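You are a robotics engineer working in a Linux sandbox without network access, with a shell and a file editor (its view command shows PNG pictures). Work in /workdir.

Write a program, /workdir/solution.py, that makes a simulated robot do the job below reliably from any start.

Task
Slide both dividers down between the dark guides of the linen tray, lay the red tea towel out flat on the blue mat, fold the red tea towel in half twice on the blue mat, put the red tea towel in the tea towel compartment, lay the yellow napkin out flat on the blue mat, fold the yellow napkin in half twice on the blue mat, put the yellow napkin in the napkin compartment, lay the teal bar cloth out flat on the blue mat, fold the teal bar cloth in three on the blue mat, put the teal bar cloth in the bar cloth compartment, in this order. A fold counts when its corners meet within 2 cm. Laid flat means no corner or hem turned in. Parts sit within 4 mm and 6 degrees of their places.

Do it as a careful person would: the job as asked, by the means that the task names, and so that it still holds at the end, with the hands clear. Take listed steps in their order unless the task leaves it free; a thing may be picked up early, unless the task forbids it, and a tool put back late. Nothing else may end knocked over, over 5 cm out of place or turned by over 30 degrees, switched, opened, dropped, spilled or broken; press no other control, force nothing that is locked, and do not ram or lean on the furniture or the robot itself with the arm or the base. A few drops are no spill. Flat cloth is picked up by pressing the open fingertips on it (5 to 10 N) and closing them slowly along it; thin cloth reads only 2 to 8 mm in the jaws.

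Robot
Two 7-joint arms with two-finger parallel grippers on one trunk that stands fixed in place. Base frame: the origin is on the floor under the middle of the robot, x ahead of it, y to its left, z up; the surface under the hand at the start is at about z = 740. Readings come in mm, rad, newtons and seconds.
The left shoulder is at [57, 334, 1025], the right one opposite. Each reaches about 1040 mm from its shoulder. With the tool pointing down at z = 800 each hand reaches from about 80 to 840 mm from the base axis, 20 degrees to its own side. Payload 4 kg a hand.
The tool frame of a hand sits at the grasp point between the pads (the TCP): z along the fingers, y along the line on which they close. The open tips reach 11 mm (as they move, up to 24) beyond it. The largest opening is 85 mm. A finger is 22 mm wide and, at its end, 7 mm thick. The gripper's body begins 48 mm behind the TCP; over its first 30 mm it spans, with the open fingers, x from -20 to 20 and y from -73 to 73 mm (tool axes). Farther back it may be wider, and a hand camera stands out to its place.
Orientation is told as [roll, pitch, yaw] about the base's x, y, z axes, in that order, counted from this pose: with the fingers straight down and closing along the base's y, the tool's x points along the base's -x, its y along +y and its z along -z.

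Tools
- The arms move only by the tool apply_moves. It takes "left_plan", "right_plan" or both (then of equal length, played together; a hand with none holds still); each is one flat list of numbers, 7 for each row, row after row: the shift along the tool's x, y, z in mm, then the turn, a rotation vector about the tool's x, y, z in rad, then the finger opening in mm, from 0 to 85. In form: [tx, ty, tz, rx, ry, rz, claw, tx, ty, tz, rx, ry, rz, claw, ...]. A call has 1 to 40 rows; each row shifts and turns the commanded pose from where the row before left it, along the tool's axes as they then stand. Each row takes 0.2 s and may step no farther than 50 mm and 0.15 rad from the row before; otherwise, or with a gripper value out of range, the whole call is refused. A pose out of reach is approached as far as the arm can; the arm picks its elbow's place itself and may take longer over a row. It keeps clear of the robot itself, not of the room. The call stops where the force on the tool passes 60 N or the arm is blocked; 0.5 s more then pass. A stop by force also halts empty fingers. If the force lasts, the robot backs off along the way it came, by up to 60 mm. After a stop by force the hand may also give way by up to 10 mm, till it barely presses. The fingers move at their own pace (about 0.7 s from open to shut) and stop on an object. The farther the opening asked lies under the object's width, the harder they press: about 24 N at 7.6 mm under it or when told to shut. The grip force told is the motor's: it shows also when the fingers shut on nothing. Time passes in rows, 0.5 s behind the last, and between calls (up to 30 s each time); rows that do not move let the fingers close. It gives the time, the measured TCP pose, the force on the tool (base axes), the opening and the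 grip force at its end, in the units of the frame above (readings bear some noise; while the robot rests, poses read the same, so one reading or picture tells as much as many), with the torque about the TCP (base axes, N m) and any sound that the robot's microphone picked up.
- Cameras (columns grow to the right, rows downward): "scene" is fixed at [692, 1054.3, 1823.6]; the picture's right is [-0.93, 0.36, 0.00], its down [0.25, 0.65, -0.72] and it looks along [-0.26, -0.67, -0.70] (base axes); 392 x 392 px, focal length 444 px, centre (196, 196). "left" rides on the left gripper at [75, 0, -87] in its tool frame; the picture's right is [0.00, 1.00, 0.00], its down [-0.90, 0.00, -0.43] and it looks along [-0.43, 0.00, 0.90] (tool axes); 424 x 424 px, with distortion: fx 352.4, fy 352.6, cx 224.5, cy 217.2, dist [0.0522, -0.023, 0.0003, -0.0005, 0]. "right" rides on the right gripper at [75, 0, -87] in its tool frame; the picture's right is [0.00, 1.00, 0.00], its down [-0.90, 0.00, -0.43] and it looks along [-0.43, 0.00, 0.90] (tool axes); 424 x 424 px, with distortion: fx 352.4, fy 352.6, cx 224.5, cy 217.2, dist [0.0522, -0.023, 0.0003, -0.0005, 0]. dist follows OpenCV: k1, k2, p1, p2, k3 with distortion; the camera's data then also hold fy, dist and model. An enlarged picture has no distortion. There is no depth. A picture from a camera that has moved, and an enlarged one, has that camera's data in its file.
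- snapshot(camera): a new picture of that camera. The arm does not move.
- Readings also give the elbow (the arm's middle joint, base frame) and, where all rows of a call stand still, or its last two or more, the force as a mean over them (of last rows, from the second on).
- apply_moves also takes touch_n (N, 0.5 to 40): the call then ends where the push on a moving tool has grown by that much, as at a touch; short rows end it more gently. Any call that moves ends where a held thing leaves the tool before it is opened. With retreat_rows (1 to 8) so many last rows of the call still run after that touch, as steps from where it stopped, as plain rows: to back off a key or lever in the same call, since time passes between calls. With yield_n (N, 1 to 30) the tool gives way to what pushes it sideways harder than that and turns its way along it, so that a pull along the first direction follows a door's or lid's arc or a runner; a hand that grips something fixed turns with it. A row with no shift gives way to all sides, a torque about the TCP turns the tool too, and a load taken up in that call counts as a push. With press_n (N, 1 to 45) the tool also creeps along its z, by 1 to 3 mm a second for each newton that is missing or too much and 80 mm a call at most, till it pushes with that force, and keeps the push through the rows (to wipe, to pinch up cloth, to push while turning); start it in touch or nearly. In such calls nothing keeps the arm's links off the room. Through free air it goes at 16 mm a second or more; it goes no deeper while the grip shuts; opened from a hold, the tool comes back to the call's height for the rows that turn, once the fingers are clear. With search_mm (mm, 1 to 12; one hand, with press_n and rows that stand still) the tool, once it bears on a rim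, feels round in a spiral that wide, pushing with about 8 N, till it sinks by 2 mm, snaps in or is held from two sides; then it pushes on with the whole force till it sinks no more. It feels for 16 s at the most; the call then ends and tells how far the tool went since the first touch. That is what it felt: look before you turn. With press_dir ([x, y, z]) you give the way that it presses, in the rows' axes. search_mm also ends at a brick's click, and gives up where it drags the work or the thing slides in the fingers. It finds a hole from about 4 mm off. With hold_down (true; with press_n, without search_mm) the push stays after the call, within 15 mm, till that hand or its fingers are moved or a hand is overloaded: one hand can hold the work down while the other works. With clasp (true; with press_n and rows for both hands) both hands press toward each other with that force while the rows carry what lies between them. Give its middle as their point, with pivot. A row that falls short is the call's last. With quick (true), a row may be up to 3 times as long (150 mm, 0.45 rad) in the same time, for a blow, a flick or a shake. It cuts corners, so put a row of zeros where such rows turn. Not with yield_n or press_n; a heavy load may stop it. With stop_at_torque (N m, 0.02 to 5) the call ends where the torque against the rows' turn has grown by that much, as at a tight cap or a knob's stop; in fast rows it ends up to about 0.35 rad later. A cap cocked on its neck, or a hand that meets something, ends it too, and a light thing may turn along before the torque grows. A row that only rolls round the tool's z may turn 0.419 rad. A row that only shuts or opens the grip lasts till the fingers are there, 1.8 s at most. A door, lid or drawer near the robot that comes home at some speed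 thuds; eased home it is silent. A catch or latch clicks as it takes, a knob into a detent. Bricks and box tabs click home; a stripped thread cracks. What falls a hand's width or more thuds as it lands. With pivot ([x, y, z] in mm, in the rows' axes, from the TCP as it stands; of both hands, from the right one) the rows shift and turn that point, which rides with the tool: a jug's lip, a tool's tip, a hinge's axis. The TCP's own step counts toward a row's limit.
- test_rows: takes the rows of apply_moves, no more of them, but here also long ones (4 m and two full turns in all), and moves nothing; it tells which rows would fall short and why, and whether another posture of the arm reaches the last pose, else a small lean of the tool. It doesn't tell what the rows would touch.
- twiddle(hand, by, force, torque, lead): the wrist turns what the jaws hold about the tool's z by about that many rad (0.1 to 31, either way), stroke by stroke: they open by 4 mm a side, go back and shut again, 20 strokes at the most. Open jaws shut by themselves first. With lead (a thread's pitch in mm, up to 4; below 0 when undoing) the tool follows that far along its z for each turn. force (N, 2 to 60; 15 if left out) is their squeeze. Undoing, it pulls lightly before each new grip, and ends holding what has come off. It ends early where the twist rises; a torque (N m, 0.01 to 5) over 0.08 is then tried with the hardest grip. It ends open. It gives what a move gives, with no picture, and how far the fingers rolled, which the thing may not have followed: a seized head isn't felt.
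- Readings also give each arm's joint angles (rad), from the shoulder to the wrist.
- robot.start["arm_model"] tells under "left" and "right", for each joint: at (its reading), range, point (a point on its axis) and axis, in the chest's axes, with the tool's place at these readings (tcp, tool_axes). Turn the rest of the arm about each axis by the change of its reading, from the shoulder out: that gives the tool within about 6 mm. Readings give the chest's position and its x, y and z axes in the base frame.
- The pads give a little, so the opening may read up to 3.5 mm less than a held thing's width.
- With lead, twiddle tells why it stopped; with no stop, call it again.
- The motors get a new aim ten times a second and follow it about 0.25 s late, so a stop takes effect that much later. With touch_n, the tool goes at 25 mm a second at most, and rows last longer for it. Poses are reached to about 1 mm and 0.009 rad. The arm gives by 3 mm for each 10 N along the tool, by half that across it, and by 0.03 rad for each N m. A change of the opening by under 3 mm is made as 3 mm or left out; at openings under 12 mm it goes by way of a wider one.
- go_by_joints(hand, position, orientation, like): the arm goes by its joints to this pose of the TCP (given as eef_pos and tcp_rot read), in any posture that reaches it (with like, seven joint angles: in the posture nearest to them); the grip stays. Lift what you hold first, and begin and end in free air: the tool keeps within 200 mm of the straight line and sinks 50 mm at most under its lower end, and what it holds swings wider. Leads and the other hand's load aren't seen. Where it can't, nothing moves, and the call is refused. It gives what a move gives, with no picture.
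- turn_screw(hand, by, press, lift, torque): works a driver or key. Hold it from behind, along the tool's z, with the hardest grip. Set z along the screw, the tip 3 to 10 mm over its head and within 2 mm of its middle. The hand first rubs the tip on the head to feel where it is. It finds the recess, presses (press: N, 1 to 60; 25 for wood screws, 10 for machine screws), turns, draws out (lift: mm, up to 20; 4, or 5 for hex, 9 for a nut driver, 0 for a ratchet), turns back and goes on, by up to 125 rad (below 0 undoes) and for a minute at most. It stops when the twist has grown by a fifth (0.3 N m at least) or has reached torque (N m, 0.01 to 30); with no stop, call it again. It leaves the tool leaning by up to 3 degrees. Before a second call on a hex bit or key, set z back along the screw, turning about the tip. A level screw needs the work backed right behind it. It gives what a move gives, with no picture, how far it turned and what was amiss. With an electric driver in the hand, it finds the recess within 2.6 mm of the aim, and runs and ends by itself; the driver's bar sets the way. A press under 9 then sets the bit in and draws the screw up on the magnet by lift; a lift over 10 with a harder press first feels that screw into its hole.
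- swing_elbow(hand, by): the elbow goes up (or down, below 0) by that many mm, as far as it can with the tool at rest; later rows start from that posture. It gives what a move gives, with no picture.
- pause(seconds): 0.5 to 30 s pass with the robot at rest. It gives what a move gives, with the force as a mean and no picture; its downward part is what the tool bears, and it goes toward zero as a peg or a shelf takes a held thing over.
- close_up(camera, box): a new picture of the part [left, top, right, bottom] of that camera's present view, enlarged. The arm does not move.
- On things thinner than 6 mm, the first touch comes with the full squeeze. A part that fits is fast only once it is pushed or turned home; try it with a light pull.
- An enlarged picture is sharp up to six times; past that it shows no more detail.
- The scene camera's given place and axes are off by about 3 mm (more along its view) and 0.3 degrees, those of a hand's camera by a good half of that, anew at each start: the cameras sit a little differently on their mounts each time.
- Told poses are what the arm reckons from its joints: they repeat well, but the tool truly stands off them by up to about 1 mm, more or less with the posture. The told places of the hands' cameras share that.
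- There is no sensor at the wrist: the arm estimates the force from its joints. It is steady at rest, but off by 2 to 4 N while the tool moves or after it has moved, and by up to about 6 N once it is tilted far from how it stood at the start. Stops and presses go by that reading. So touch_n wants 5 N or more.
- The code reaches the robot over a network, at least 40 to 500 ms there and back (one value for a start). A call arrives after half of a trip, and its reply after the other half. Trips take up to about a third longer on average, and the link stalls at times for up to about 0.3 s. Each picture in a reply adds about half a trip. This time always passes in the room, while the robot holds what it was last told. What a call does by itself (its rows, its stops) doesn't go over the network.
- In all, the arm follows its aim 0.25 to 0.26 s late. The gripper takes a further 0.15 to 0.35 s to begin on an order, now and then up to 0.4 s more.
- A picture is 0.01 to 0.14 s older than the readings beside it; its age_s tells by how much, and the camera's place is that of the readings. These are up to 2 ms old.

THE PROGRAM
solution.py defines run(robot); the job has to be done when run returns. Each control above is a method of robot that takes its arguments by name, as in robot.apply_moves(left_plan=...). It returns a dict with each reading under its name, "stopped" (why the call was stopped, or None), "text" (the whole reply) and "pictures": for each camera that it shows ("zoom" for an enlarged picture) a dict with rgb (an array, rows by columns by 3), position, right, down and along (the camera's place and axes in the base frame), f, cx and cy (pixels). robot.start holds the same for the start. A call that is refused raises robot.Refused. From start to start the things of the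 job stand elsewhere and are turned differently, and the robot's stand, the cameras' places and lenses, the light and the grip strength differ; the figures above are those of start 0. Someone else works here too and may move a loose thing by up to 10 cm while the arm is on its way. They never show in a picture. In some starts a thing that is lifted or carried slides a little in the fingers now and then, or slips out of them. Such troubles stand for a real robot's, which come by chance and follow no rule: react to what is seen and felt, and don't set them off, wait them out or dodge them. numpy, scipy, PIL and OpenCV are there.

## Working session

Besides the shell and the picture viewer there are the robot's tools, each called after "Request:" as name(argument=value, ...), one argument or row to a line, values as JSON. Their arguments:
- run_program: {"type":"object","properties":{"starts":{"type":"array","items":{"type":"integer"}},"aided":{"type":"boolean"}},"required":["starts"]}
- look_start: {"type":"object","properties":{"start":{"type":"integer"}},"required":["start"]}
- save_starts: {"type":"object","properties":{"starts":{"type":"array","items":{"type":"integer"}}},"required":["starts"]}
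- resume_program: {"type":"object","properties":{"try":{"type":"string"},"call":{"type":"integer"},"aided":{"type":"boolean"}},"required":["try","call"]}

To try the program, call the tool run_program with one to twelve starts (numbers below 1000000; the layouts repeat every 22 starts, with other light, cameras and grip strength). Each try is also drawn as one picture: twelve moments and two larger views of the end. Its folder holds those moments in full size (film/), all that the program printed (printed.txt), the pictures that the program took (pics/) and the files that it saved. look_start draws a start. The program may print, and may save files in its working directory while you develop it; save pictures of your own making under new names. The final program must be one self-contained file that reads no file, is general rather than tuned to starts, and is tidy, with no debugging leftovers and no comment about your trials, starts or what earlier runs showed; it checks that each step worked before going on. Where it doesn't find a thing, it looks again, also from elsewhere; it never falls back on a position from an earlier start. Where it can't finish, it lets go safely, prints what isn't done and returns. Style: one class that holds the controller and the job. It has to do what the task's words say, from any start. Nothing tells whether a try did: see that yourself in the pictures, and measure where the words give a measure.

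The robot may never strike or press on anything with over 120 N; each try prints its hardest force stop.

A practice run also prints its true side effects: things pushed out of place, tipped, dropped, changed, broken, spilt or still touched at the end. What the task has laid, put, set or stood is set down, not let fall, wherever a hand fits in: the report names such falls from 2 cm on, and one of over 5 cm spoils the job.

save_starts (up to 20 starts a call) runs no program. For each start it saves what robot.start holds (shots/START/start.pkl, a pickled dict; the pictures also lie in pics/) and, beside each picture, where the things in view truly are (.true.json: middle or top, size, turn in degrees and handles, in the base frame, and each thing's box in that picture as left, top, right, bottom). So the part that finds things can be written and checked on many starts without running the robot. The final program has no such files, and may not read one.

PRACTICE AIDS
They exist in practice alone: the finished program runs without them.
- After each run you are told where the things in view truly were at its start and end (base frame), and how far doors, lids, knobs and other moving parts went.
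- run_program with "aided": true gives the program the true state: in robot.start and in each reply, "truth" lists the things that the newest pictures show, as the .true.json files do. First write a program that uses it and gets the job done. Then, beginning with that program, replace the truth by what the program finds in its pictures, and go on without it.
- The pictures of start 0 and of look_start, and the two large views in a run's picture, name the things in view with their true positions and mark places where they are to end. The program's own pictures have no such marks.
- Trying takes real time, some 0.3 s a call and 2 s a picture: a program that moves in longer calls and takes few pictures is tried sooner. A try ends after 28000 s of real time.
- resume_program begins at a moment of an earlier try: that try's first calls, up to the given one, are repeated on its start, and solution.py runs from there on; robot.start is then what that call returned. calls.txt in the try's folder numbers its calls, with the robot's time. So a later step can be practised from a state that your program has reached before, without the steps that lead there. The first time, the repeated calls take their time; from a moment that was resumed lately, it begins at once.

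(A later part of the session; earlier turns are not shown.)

```bash
cd /workdir; ls dev | head -80
```

```text
__pycache__
air.py
air_res.sh
bak074
base.py
build.sh
corners.py
count.txt
dbg.py
fake.py
fallen.py
feat.py
fit_true.py
job.py
job_063b.py
job_v1.py
joints.py
layers.py
layers2.py
old_p5.txt
p1_head.py
p1_old.txt
p2_core.py
p2_old.txt
p3_061.txt
p3_062.txt
p3_063.txt
p3_tray.py
p4_055.txt
p4_056.txt
p4_060.txt
p4_061.txt
p4_062.txt
p4_063.txt
p4_cloth.py
p4_old.txt
p5_056.txt
p5_060.txt
p5_061.txt
p5_062.txt
p5_063.txt
p5_fold.py
p6_062.txt
p6_063.txt
p6_flow.py
peeks.py
puts.py
puts2.py
puts3.py
rep.sh
res.sh
rows.py
scenes0.png
scenes1.png
sheet.py
show.py
stages.py
sum.sh
sum2.sh
t1.py
t2.py
t3.py
t4.py
t5.py
t6.py
t7.py
t8.py
t9.py
teal.py
times.py
v.png
v2.png
variant.txt
views.py
vis.py
```

```bash
cd /workdir; cat dev/p4_cloth.py
```

```text
    # ------------------------------------------------------------------ handling cloth

    def work_fingers(self, hands, widths, draws, force):
        """Press the fingertips on the cloth and take them through the widths.

        A hand with a way in `draws` moves so that its finger on that side stays in its place."""
        for _ in range(3):
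            now, first = self.poses(hands), min(self.width(hand) for hand in hands)
            path = [{hand: shifted(now[hand], [*draws.get(hand, np.zeros(2)) * (first - width) / 2, tip_rise(first) - tip_rise(width)])
                     for hand in hands} for width in widths]
            downward = {"press_dir": (-axes_of(*now.values())[2]).tolist()} if len(now) == 1 else {}
            if self.play(path, widths, press_n=force, **downward):
                return
            reached = min(self.width(hand) for hand in hands)
            widths = [reached] * 3 + [width for width in widths[:-1] if (width - reached) * (widths[-1] - reached) > 0] + widths[-1:]

    def pinch(self, poses, opening, draws={}, lift=(0, 0, 30), pile=0.0, least=0.6, most=None):
        """Pinch the cloth at the given poses and raise it a little.  True if every hand holds more than `least` of it.

        A hand that has too little tries again with a wider bite.  With `most`, the pinch has to be
        no thicker than that and to succeed at once; otherwise the cloth is smoothed out again."""
        def at(height):
            return {hand: at_height(poses[hand], self.level + height + pile * (height > 10) + 11 * np.sin(np.linalg.norm(poses[hand][4:])) - tip_rise(opening))
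                    for hand in empty}

        empty = list(poses)
        if not self.travel(eased(at(65), 20)[0], opening):
            return False
        for _ in range(3):
            if not self.move(at(32), grip=opening):
                break
            self.move(at(7), step=5, touch_n=7)
            if any(self.pose(hand)[2] > pose[2] and self.force(hand)[2] > 4 for hand, pose in at(16).items()):
                break
            self.work_fingers(empty, [opening] * 5 + [*np.arange(opening - 5, 12, -5), 0, 0], draws, 10)
            self.hook("shut", [self.width(hand) for hand in poses])
            if most and any(self.holds([hand], most) for hand in poses):
                self.work_fingers(empty, [0, 0], {}, 3)
            clean = not (most and any(self.holds([hand], most) for hand in poses))
            shut = {hand: at_height(pose, max(pose[2], self.level + 5)) for hand, pose in self.poses(poses).items()}
            if clean and self.holds(poses, least):
                self.move({hand: shifted(pose, lift) for hand, pose in shut.items()})
            empty = [hand for hand in poses if not self.holds([hand], least)]
            self.hook("pinched", [self.width(hand) for hand in poses])
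            if clean and not empty:
                return True
            self.move(shut)
            if most:
                self.work_fingers(list(poses), [0, 0, *np.arange(15, opening + 6, 5)], {}, 8)
                self.nudge(poses, [0, 0, 60], step=30)
                return False
            self.let_go(empty, 18, 30)
            opening = min(opening + 8, 85)
        return False

    def holds(self, hands, least=0.6):
        return all(self.width(hand) > least for hand in hands)

    def let_go(self, hands, opening, rise=60.0):
        self.set_fingers(hands, opening)
        self.nudge(hands, [0, 0, rise], step=30)

    def give_up_hold(self, hands=HANDS):
        """Trail whatever the hands still hold down on the mat, and let go."""
        hands = sorted(hands, key=lambda hand: (self.holds([hand]), self.pose(hand)[2]))
        for hand in hands:
            pose = self.pose(hand)
            if hand == hands[-1] and self.holds([hand]):
                height = pose[2] - self.level
                toward = unit(self.mat - pose[:2]) * min(height, np.linalg.norm(self.mat - pose[:2]) + 60) * (height > 70)
                self.move(eased({hand: pose_at(pose[:2] + toward, self.level + 25, pose[3])})[0], step=30)
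            self.set_fingers([hand], 50)
            self.nudge([hand], [0, 0, 30] - 50 * axes_of(self.pose(hand))[:, 2], step=30)
            self.move({hand: self.rest_pose(hand)})

    def plan_lay(self, holds, inward, span, landings, profile, face=1):
        """A way to lift a cloth by two holds, keep them `span` apart and trail it down, with its cost.

        A hold is a spot and the direction in which the fingers close.  The cloth lies toward `inward`.
        The profile gives the way down as (distance to go, height, lean)."""
        drafts = []
        for (left, right), (trail, end, price) in itertools.product((holds, holds[::-1]), landings):
            line, centre = left[0] - right[0], (left[0] + right[0]) / 2
            outward = -face * np.sign(cross(line, inward)) * normal(line)
            turn = wrapped(bearing(trail) - bearing(outward))
            top, height = end - profile[0][0] * trail, profile[0][1]
            keys = [(centre, 0, 0, np.linalg.norm(line), 0, 20), (centre, 60, 0, span - 3, 0, 4),
                    ((2 * centre + top) / 3, max(height * 0.6, 80), 0.25, span - 3, 0, 1),
                    ((centre + 2 * top) / 3, height * 0.9, 0.65, span - 3, 0, 1), (top, height, 1, span - 3, 0, 1)]
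            keys += [(end - back * trail, z, 1, span, lean, 1 if back else 8) for back, z, lean in profile]
            for yaws in itertools.product(yaws_across("left", *left), yaws_across("right", *right)):
                stations = [({hand: pose_at(middle + SIDE[hand] * apart / 2 * heading(bearing(line) + turn * share),
                                            self.level + z, yaw + turn * share, lean * trail)
                              for hand, yaw in zip(HANDS, yaws)}, rocking) for middle, z, share, apart, lean, rocking in keys]
                drafts.append((stations, price + 0.1 * abs(turn)))
        return best_way(drafts)

    def line_of_hands(self):
        return self.pose("left")[:2] - self.pose("right")[:2]

    def tension(self):
        return (self.force("right") - self.force("left"))[:2] @ unit(self.line_of_hands()) / 2

    def stretch(self, longest):
        """Part the hands till the cloth between them is just taut; gives by how much they have parted."""
        line = self.line_of_hands()
        for _ in range(3 * (self.tension() < 3.5)):
            room = longest - np.linalg.norm(self.line_of_hands())
            parted = {hand: shifted(self.pose(hand), SIDE[hand] * room / 2 * unit(line)) for hand in HANDS}
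            if room < 5 or self.move(parted, step=5, touch_n=5) or self.tension() > 1.8 or not self.holds(HANDS):
                break
        return self.line_of_hands() - line - (1.5 * np.clip(self.tension(), 0, 14) + 2) * unit(line)

    # ------------------------------------------------------------------ spreading
    # The cloth is hung up by a pinch in its middle.  A corner that hangs out is taken flat between the
    # pads, and the free hand runs down its hem to the next corner.  So no corner gets a crease.

    def work_place(self):
        return np.array([self.mat[0], np.clip(0, self.mat[1] - 110, self.mat[1] + 20)])

    def is_free(self, spot):
        """Whether fingers can come down on a spot: on the table or in a compartment, and clear of the divider rest."""
        along, across = (spot - self.tray[:2]) @ box_axes(self.tray)[:2, :2]
        if abs(across) < INSIDE[1] / 2 - 40 and abs(along) < INSIDE[0] / 2 - 40:
            return np.abs(along - np.array(SLOTS)).min() > 40
        return spot[0] > self.mat[0] - MAT_SIZE[0] / 2 - 5 and all(
            depth_in(box, spot) < -28 for box in self.obstacles + [footprint(self.tray, TRAY)])

    def find_cloth(self, colour):
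        """The shape of a cloth, wherever it lies."""
        for middle in self.sightings(lambda pic, places: patch_of(pic, colour, places, self.level + 10)[0]):
            hand = "left" if middle[1] > -100 else "right"
            for _ in range(2):
                self.travel(self.view_poses([hand], middle, 10), 85)
                shape = self.shape_in([self.picture(hand)], colour, middle)
                if shape is None or shape["whole"]:
                    break
                middle = shape["middle"]
            if shape is not None:
                return shape
        raise Stuck(f"the {CLOTHS[colour]['name']} is not to be seen")

    def hang_up(self, shape, colour):
        """Pinch a cloth off its middle, so that one corner hangs lowest, and hold it up over the mat.

        Gives the hand that has it, or None."""
        outline, diagonal, drafts = shape["outline"], np.hypot(*CLOTHS[colour]["size"]), []
        offsets = (outline[::12] - shape["middle"]) * self.random.uniform(0.3, 0.5, (len(outline[::12]), 1))
        spots = shape["middle"] + offsets
        merits = np.array([min(depth_in(outline, spot), 30.) * self.is_free(spot) for spot in spots])
        merits += (merits > 12) * np.linalg.norm(offsets, axis=1) / 2
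        for index in [*np.argsort(-merits)[:3], np.argmin(spots[:, 0] + 1000 * (merits <= 12))]:
            for hand, across in itertools.product(HANDS, (AHEAD, LEFTWARD)):
                for yaw in yaws_across(hand, spots[index], across) if merits[index] > 8 else ():
                    stations = [(pose_at(spots[index], self.level, yaw), 20), (pose_at(spots[index], self.level + 60, yaw), 20),
                                (pose_at((3 * spots[index] + self.work_place()) / 4, self.level + 0.8 * diagonal, yaw), 1),
                                (pose_at(self.work_place(), self.level + min(diagonal, 420), SIDE[hand] * 0.85 * np.pi), 1)]
                    drafts.append(([({hand: pose}, rocking) for pose, rocking in stations], 0.3 * (hand == "right") - merits[index] / 100))
        way, _ = best_way(drafts, 6)
        if way is None:
            raise Stuck(f"the {CLOTHS[colour]['name']} is out of reach")
        (hand,) = way[0]
        self.travel({OTHER[hand]: self.rest_pose(OTHER[hand])})
        return hand if self.pinch(way[0], 44, pile=14) and self.move(*way[2:], step=35) and self.holds([hand]) else None

    def side_view(self, hand, colour, azimuth):
        """Look from the side at a cloth that hangs low over the mat.

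        Gives the camera's place; for each downward tip of the outline, the lines of sight to it and
        to its edges; and a test that tells which places the cloth may fill."""
        axis, out = self.work_place(), heading(azimuth)
        pose = pose_at(axis, self.level + 75, azimuth + SIDE[hand] * np.pi, 0.77 * out)
        self.move(eased({hand: shifted(pose, np.r_[265 * out, 118] - axes_of(pose) @ CAMERA)})[0], grip=85)
        pic = self.picture(hand)
        eye, places = pic["position"], grid((0, self.level + 60), (160, 120))
        xy, z = axis + places[..., :1] * normal(out), places[..., 1]
        behind = lifted(pic, xy, np.minimum(z, eye[2] - 1)[..., None], self.level)
        tint, seen = sample(pic, xy, z)
        seen &= np.linalg.norm(behind - xy, axis=-1) < 750
        maybe, sure = colour_masks(tint, colour)
        hides_mat = self.on_mat(behind, -6) & (tint[..., :2] @ MAT_TINT < 0.55 * MAT_TINT @ MAT_TINT)
        labels, _ = ndimage.label(ndimage.binary_opening(seen & (hides_mat | maybe & (distance_to(sure) < 24)), np.ones((2, 2))))
        parts = np.flatnonzero(np.bincount(labels[sure])[1:] > 40) + 1
        inner, tips = ndimage.binary_erosion(seen, iterations=3), []
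        for label in parts:
            outline = outline_of(labels == label, places)
            heights = outline[:, 1] + 1e-6 * np.arange(len(outline))
            for index in np.flatnonzero(heights == ndimage.minimum_filter1d(heights, 31, mode="wrap")):
                tip, *edges = points = outline[(index + np.array([0, -26, 26])) % len(outline)]
                if inner[tuple(np.round(tip - places[0, 0]).astype(int))] and cross(*(edges - tip)) < 60:
                    tips.append(np.c_[axis + points[:, :1] * normal(out), points[:, 1]] - eye)

        def may_fill(points):
            hits = eye + (points - eye) * ((axis - eye[:2]) @ out) / ((points - eye)[:, :2] @ out)[:, None]
            cells = np.c_[(hits[:, :2] - axis) @ normal(out), hits[:, 2]] - places[0, 0]
            return ndimage.map_coordinates(np.isin(labels, parts) | ~seen, cells.T, order=0, cval=1)

        self.hook("view", eye, tips)
        return eye, sorted(tips, key=lambda sights: sights[0, 2])[:5], may_fill

    def corner_holds(self, hand, colour):
        """The ways to take a corner of the cloth that hangs from the other hand.

        Each tells the holder's yaw that turns the corner's edge to this hand, the spot to take as seen from the
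        holder, the hand's roll, the slant of the far hem, a cost, and what share of the fingers may meet cloth."""
        side, holder = SIDE[hand], self.pose(OTHER[hand])
        azimuths = sorted(side * np.array([0.75, 1.3, 1.85]), key=lambda azimuth: abs(azimuth - bearing(self.pose(hand)[4:])))
        eyes, tips, tests = zip(*[self.side_view(hand, colour, azimuth) for azimuth in azimuths])
        lowest = min([eye[2] + found[0][0, 2] for eye, found in zip(eyes, tips) if found], default=0)
        for sights in itertools.product(*tips):
            tip, miss = meeting_point(eyes, [sight[0] for sight in sights])
            if miss > 4 or tip[2] < self.level + 8:
                continue
            hems, misfit = hems_at(tip, eyes, sights)
            for near, far in (hems, hems[::-1]):
                face, spot = np.cross(near, far), tip + 13 * near + 14 * far
                out = unit(normal(face[:2])) * np.sign(normal(face[:2]) @ (near - far)[:2])
                x, y, _ = axes_of(pose_at(spot, 0, bearing(out) + np.pi, 1.5 * out)).T
                roll = np.clip(np.arctan((face @ x) / (face @ y)), -0.6, 0.6)
                jaws = spot + (JAWS + [0, 0, 12]) @ axes_of(pose_at(spot, 0, bearing(out) + np.pi + roll, 1.5 * out)).T
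                risk = np.all([may_fill(jaws) for may_fill in tests], 0).mean()
                cost = miss / 10 + 2 * misfit + 0.7 * far[2] + face[2] ** 2 + (tip[2] - lowest) / 60 + max(0, (holder[:2] - tip[:2]) @ out) / 80
                self.hook("tip", tip, miss, misfit, cost, risk, wrapped(side * 1.35 - bearing(out)))
                for turn in wrapped(side * 1.35 - bearing(out)) + np.array([0, 2, -2]) * np.pi:
                    if wrist_room(OTHER[hand], shifted(holder, [0, 0, 0, turn])) > 0.25:
                        yield dict(yaw=holder[3] + turn, spot=spun(spot - holder[:3], turn), roll=roll, slant=np.arcsin(far[2]),
                                   cost=cost + 0.05 * abs(turn), risk=risk + 0.1 * (abs(turn) > 0.9))

    def turn_holder(self, holder, z, yaw, rise=0.0):
        """Hold the cloth at a height and a yaw, leaning so that the hand can still go up by `rise`, and let it settle."""
        self.move({holder: at_height(eased({holder: pose_at(self.work_place(), z + rise, yaw)})[0][holder], z)}, step=20)
        self.set_fingers([holder], *[0] * 6)

    def choose_corner(self, hand, colour):
        """Turn the hanging cloth till a corner shows that the fingers can reach freely.

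        Gives the best way to take a tip, marked as sure if it is such a corner; None if no tip shows."""
        holder, options, yaws = OTHER[hand], [], []
        for _ in range(5):
            now = self.pose(holder)
            eye, tips, _ = self.side_view(hand, colour, SIDE[hand] * 0.75)
            rise = self.level + 60 - eye[2] - tips[0][0, 2] if tips else -90
            if abs(rise) < 20 or now[2] + rise < self.level + 130:
                break
            self.turn_holder(holder, now[2] + rise, now[3], 80)
        for look in range(4):
            if yaws:
                unseen = [option for option in options if np.abs(wrapped(option["yaw"] - np.array(yaws))).min() > 0.4]
                if look > 1 and options and min([option["cost"] for option in unseen], default=2) > 1.5:
                    break
                unseen.append(dict(cost=1.9, yaw=SIDE[holder] * (0.2 * np.pi + (abs(yaws[-1]) + 0.9) % (1.5 * np.pi))))
                self.turn_holder(holder, self.pose(holder)[2], min(unseen, key=lambda option: option["cost"])["yaw"], 80)
            if not self.holds([holder]):
                return None
            yaws.append(self.pose(holder)[3])
            options = [option for option in options if abs(wrapped(option["yaw"] - yaws[-1])) > 0.4] + list(self.corner_holds(hand, colour))
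            options.sort(key=lambda option: option["cost"] + 3 * option["risk"])
            for option in options:
                if option["risk"] < 0.12 + 0.05 * look and option["cost"] + 3 * option["risk"] < 1.45 + 0.1 * look:
                    return dict(option, sure=True)
        return dict(options[0], sure=False) if options else None

    def take_tip(self, hand, colour, hold):
        """Take a tip of the cloth that the other hand holds up.  True if the hand has it."""
        holder, out = OTHER[hand], heading(SIDE[hand] * 1.35)
        self.hook("choice", hold)
        pose = pose_at(self.work_place() + hold["spot"][:2], self.level + 150, SIDE[hand] * (1.35 + np.pi) + hold["roll"], 1.5 * out)
        self.move({hand: shifted(pose, [*190 * out, 40])}, grip=38)
        self.turn_holder(holder, pose[2] - hold["spot"][2], hold["yaw"])
        pose[:3], ahead = self.pose(holder)[:3] + hold["spot"], axes_of(pose)[:, 2]
        self.move({hand: shifted(pose, -70 * ahead)}, {hand: shifted(pose, (12 if hold["sure"] else 20) * ahead)}, step=28)
        self.hook("at tip", hand)
        self.set_fingers([hand], 0)
        if not self.holds([hand]):
            self.move({hand: shifted(pose, -150 * ahead)})
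        return self.holds([hand])

    def holds_one_layer(self, hand, colour):
        return self.holds([hand]) and self.width(hand) < CLOTHS[colour]["thickness"] + 0.3

    def tracing(self, hand, top, down, back):
        """The level pose of a hand at the hem that hangs from the other one."""
        lean = np.clip(np.arctan2(down, back), 1.1, 1.38) if down > 150 else 1.38
        return {hand: pose_at(top[:2] + [0, SIDE[hand] * back], top[2] - down, SIDE[hand] * OUTWARD, (0, SIDE[hand] * lean))}

    def presenting(self, hand, colour, lean):
        """The pose from which a hand lets a cloth hang by its corner, with a hem toward the other hand."""
        z = self.level + np.hypot(*CLOTHS[colour]["size"]) + 20
        return eased({hand: pose_at(self.work_place(), z, SIDE[hand] * np.pi / 2, (0, SIDE[hand] * min(lean, 1.2)))}, 5)[0]

    def present(self, holder, colour, lean):
        """Let the cloth hang from one hand, with the other one open and ready beside it."""
        self.grip[OTHER[holder]] = 40
        self.move({**self.presenting(holder, colour, lean), **self.tracing(OTHER[holder], self.presenting(holder, colour, 0)[holder], 100, 190)}, step=30)
        self.set_fingers([holder], *[0] * 5)

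    def hand_over(self, hand, colour):
        """Raise the hand that has a corner, rolling it with the cloth while the other one swings round and lets go."""
        other, side = OTHER[hand], SIDE[hand]
        low, high, top = self.pose(hand), self.pose(other), self.presenting(hand, colour, 0)[hand]
        way = []
        for share in (1 / 3, 2 / 3, 1):
            pose = low + share * (pose_at(top, top[2], top[3] + side * (np.pi - 2.1), (0, side * 1.4)) - low)
            apart = min(np.linalg.norm(high[:3] - low[:3]) * (1 - 0.25 * share), 330 - 130 * share)
            swung = pose[:3] + [-apart * np.sin(2.1 * share), -35 * side * share, apart * np.cos(2.1 * share)]
            way.append(eased({hand: pose, other: np.r_[swung, high[3:]]})[0])
        if not self.move(*way, step=30):
            return False
        self.set_fingers([other], 50)
        self.nudge([other], [0, -side * 120, 30])
        return self.holds([hand])

    def trace_hem(self, hand, colour, lengths, held, lean):
        """Run loose jaws down the hem from the other hand, which has `held` of it, and take the next corner.

        Whether the hem is still between the pads is felt by shutting them.  They back away from it till they
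        lose it, and so learn where to take it near its edge.  Gives which of the lengths it has, or None."""
        holder, gap = OTHER[hand], CLOTHS[colour]["thickness"] + 7
        self.present(holder, colour, lean)
        top = self.pose(holder)

        def at(along, back):
            return self.tracing(hand, top, np.sqrt(along ** 2 - back ** 2), back)

        def slide(*stations):
            path = [self.poses([hand])] + self.path_through(stations, 18)
            path[-1:] = [{hand: path[-1][hand] + share * (path[-2][hand] - path[-1][hand])} for share in (0.45, 0.25, 0.1, 0, 0)]
            self.play(path, [gap] * (len(path) - 1) + [0])
            self.hook("slid", hand)
            return self.holds([hand]) and self.width(hand) < gap - 2

        def slide_from_top(end, back, bow=8):
            self.move(self.tracing(hand, top, top[2] - self.pose(hand)[2], 170), self.tracing(hand, top, 30, 90), grip=40)
            self.move(at(30, -4), step=20)
            self.hook("enter", hand)
            return slide(at(end / 2, back / 2 - bow), at(end, back))

        length, end = lengths[0], lengths[0] - held - 20
        back = next((back for back in (0.3 * end - 40, 0.2 * end - 50) if self.holds([holder]) and slide_from_top(end, back)), None)
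        if back is None:
            return None
        if lengths[-1] > length and slide(at(end + lengths[-1] - length, back + 16)):
            length, end, back = lengths[-1], end + lengths[-1] - length, back + 16
        if self.holds([hand]) or slide_from_top(end, back):
            while back < 150 and slide(at(end - 50, back - 8), at(end, back + 14)):
                back += 14
        taken = any(slide_from_top(end, back - margin, bow) and self.holds_one_layer(hand, colour) for margin, bow in ((6, 10), (16, 20)))
        return length if taken else None

    def lay_out(self, tracer, colour, slant):
        """Draw the hem between the hands level and taut, trail the cloth down on the mat and let go.

        The hands lean far out at first, so that the pull goes through the very hem.  Then they tilt forward:
        as the hem goes slack, it falls away from the cloth.  The first corner lands as it lies in the jaws."""
        holder, now, (width, depth) = OTHER[tracer], self.poses(), CLOTHS[colour]["size"]
        span, room = np.linalg.norm(now[holder][:3] - now[tracer][:3]), max(MAT_SIZE[1] - width - 40, 0) / 2
        end = self.mat + [depth - 176, np.clip(60 - self.mat[1], 0, room)]
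        cramped = {"left": 0, "right": np.interp(end[1] - width / 2 - footprint(self.tray, TRAY)[:, 1].max(), [80, 200], [0.45, 0])}
        wide = {holder: 1.45, tracer: max(slant, 0) + 0.5}
        low = {holder: 1.45, tracer: 0.45 - cramped[tracer]}
        aside = SIDE[holder] * (np.pi / 2 + 0.85 * np.clip(slant, 0, 0.9))
        landing = np.r_[aside + SIDE[holder] * np.pi / 2, (1 - cramped[holder]) * heading(aside)]

        def station(to_go, z, span, tilt, leans, swing=np.pi / 2, landed=0.0):
            half = span / 2 * np.array([0, SIDE[holder] * np.sin(swing), np.cos(swing)])
            poses = {hand: shifted(tilted(pose_at(end - [to_go, 0], self.level + z, SIDE[hand] * yaw, (0, SIDE[hand] * leans[hand])), tilt), way * half)
                     for hand, yaw, way in ((holder, np.pi / 2, 1), (tracer, OUTWARD, -1))}
            poses[holder][3:] += landed * (landing - poses[holder][3:])
            return eased(poses)[0]

        def taut():
            return np.linalg.norm(self.line_of_hands() + self.stretch(width - 5))

        height = (now[holder][2] + now[tracer][2]) / 2 - self.level
        if not self.move(station(depth / 2, height + 10, span - 8, 0, {holder: 1.3, tracer: 1.3}, 0.8),
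                         station(depth / 2, depth + 30, span - 8, 0, wide), step=30):
            return False
        span = taut()
        self.hook("taut", span)
        if not (self.holds(HANDS) and self.move(station(depth / 2 + 30, depth + 30, span, 0.8, wide), station(depth + 35, depth + 20, span - 2, 0.8, low), step=30)):
            return False
        span = taut()
        self.hook("taut", span)
        way = [station(to_go, 18 + share * (depth - 36), span + 5 * landed, 0.7, low, landed=landed)
               for to_go, share, landed in ((depth + 20, 1, 0), (0.66 * depth + 28, 0.66, 0.4), (0.33 * depth + 30, 0.3, 0.8), (25, 0.04, 1), (0, 0, 1))]
        if not (self.holds(HANDS) and self.move(*way, step=30)):
            return False
        self.hook("down")
        self.set_fingers(HANDS, 21)
        drawn = shifted(self.pose(holder), [34, SIDE[holder] * (28 - 45 * cramped[holder]), 8])
        self.move({**station(-52, 16, span, 0.5, low, landed=1), holder: drawn},
                  {**station(-58, 80, span, 0.3, low, landed=1), holder: shifted(drawn, [0, 0, 70])}, step=20)
        return True

    def open_in_air(self, shape, colour):
        """Take a cloth up, get hold of both ends of a long hem and lay it down by these.

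        A hold that proves not to be on a corner still serves to hang the cloth anew, with another tip lowest."""
        holder = self.hang_up(shape, colour)
        for _ in range(4):
            hold = holder and self.choose_corner(OTHER[holder], colour)
            if hold is None:
                return False
            if not self.take_tip(OTHER[holder], colour, hold):
                continue
            lengths, slant = sorted(set(CLOTHS[colour]["size"])), hold["slant"]
            while True:
                holder, length = OTHER[holder], None
                if not self.hand_over(holder, colour):
                    return False
                sure = hold["sure"] and self.holds_one_layer(holder, colour)
                for lean, held in ((0.55, 26), (0.25, 46)) * sure:
                    length = self.trace_hem(OTHER[holder], colour, lengths, held, slant + lean)
                    if length is not None or not self.holds([holder]):
                        break
                if length is None or not self.holds(HANDS):
                    break
                if length == lengths[-1]:
                    if self.lay_out(OTHER[holder], colour, slant):
                        return True
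                    break
                lengths, slant = lengths[1:], 0
            holder = next((hand for hand in (holder, OTHER[holder]) if self.holds([hand])), None)
            if holder is None:
                return False
            self.present(holder, colour, 0)
            self.turn_holder(holder, self.pose(holder)[2], SIDE[holder] * 0.85 * np.pi, 80)
        return False
```

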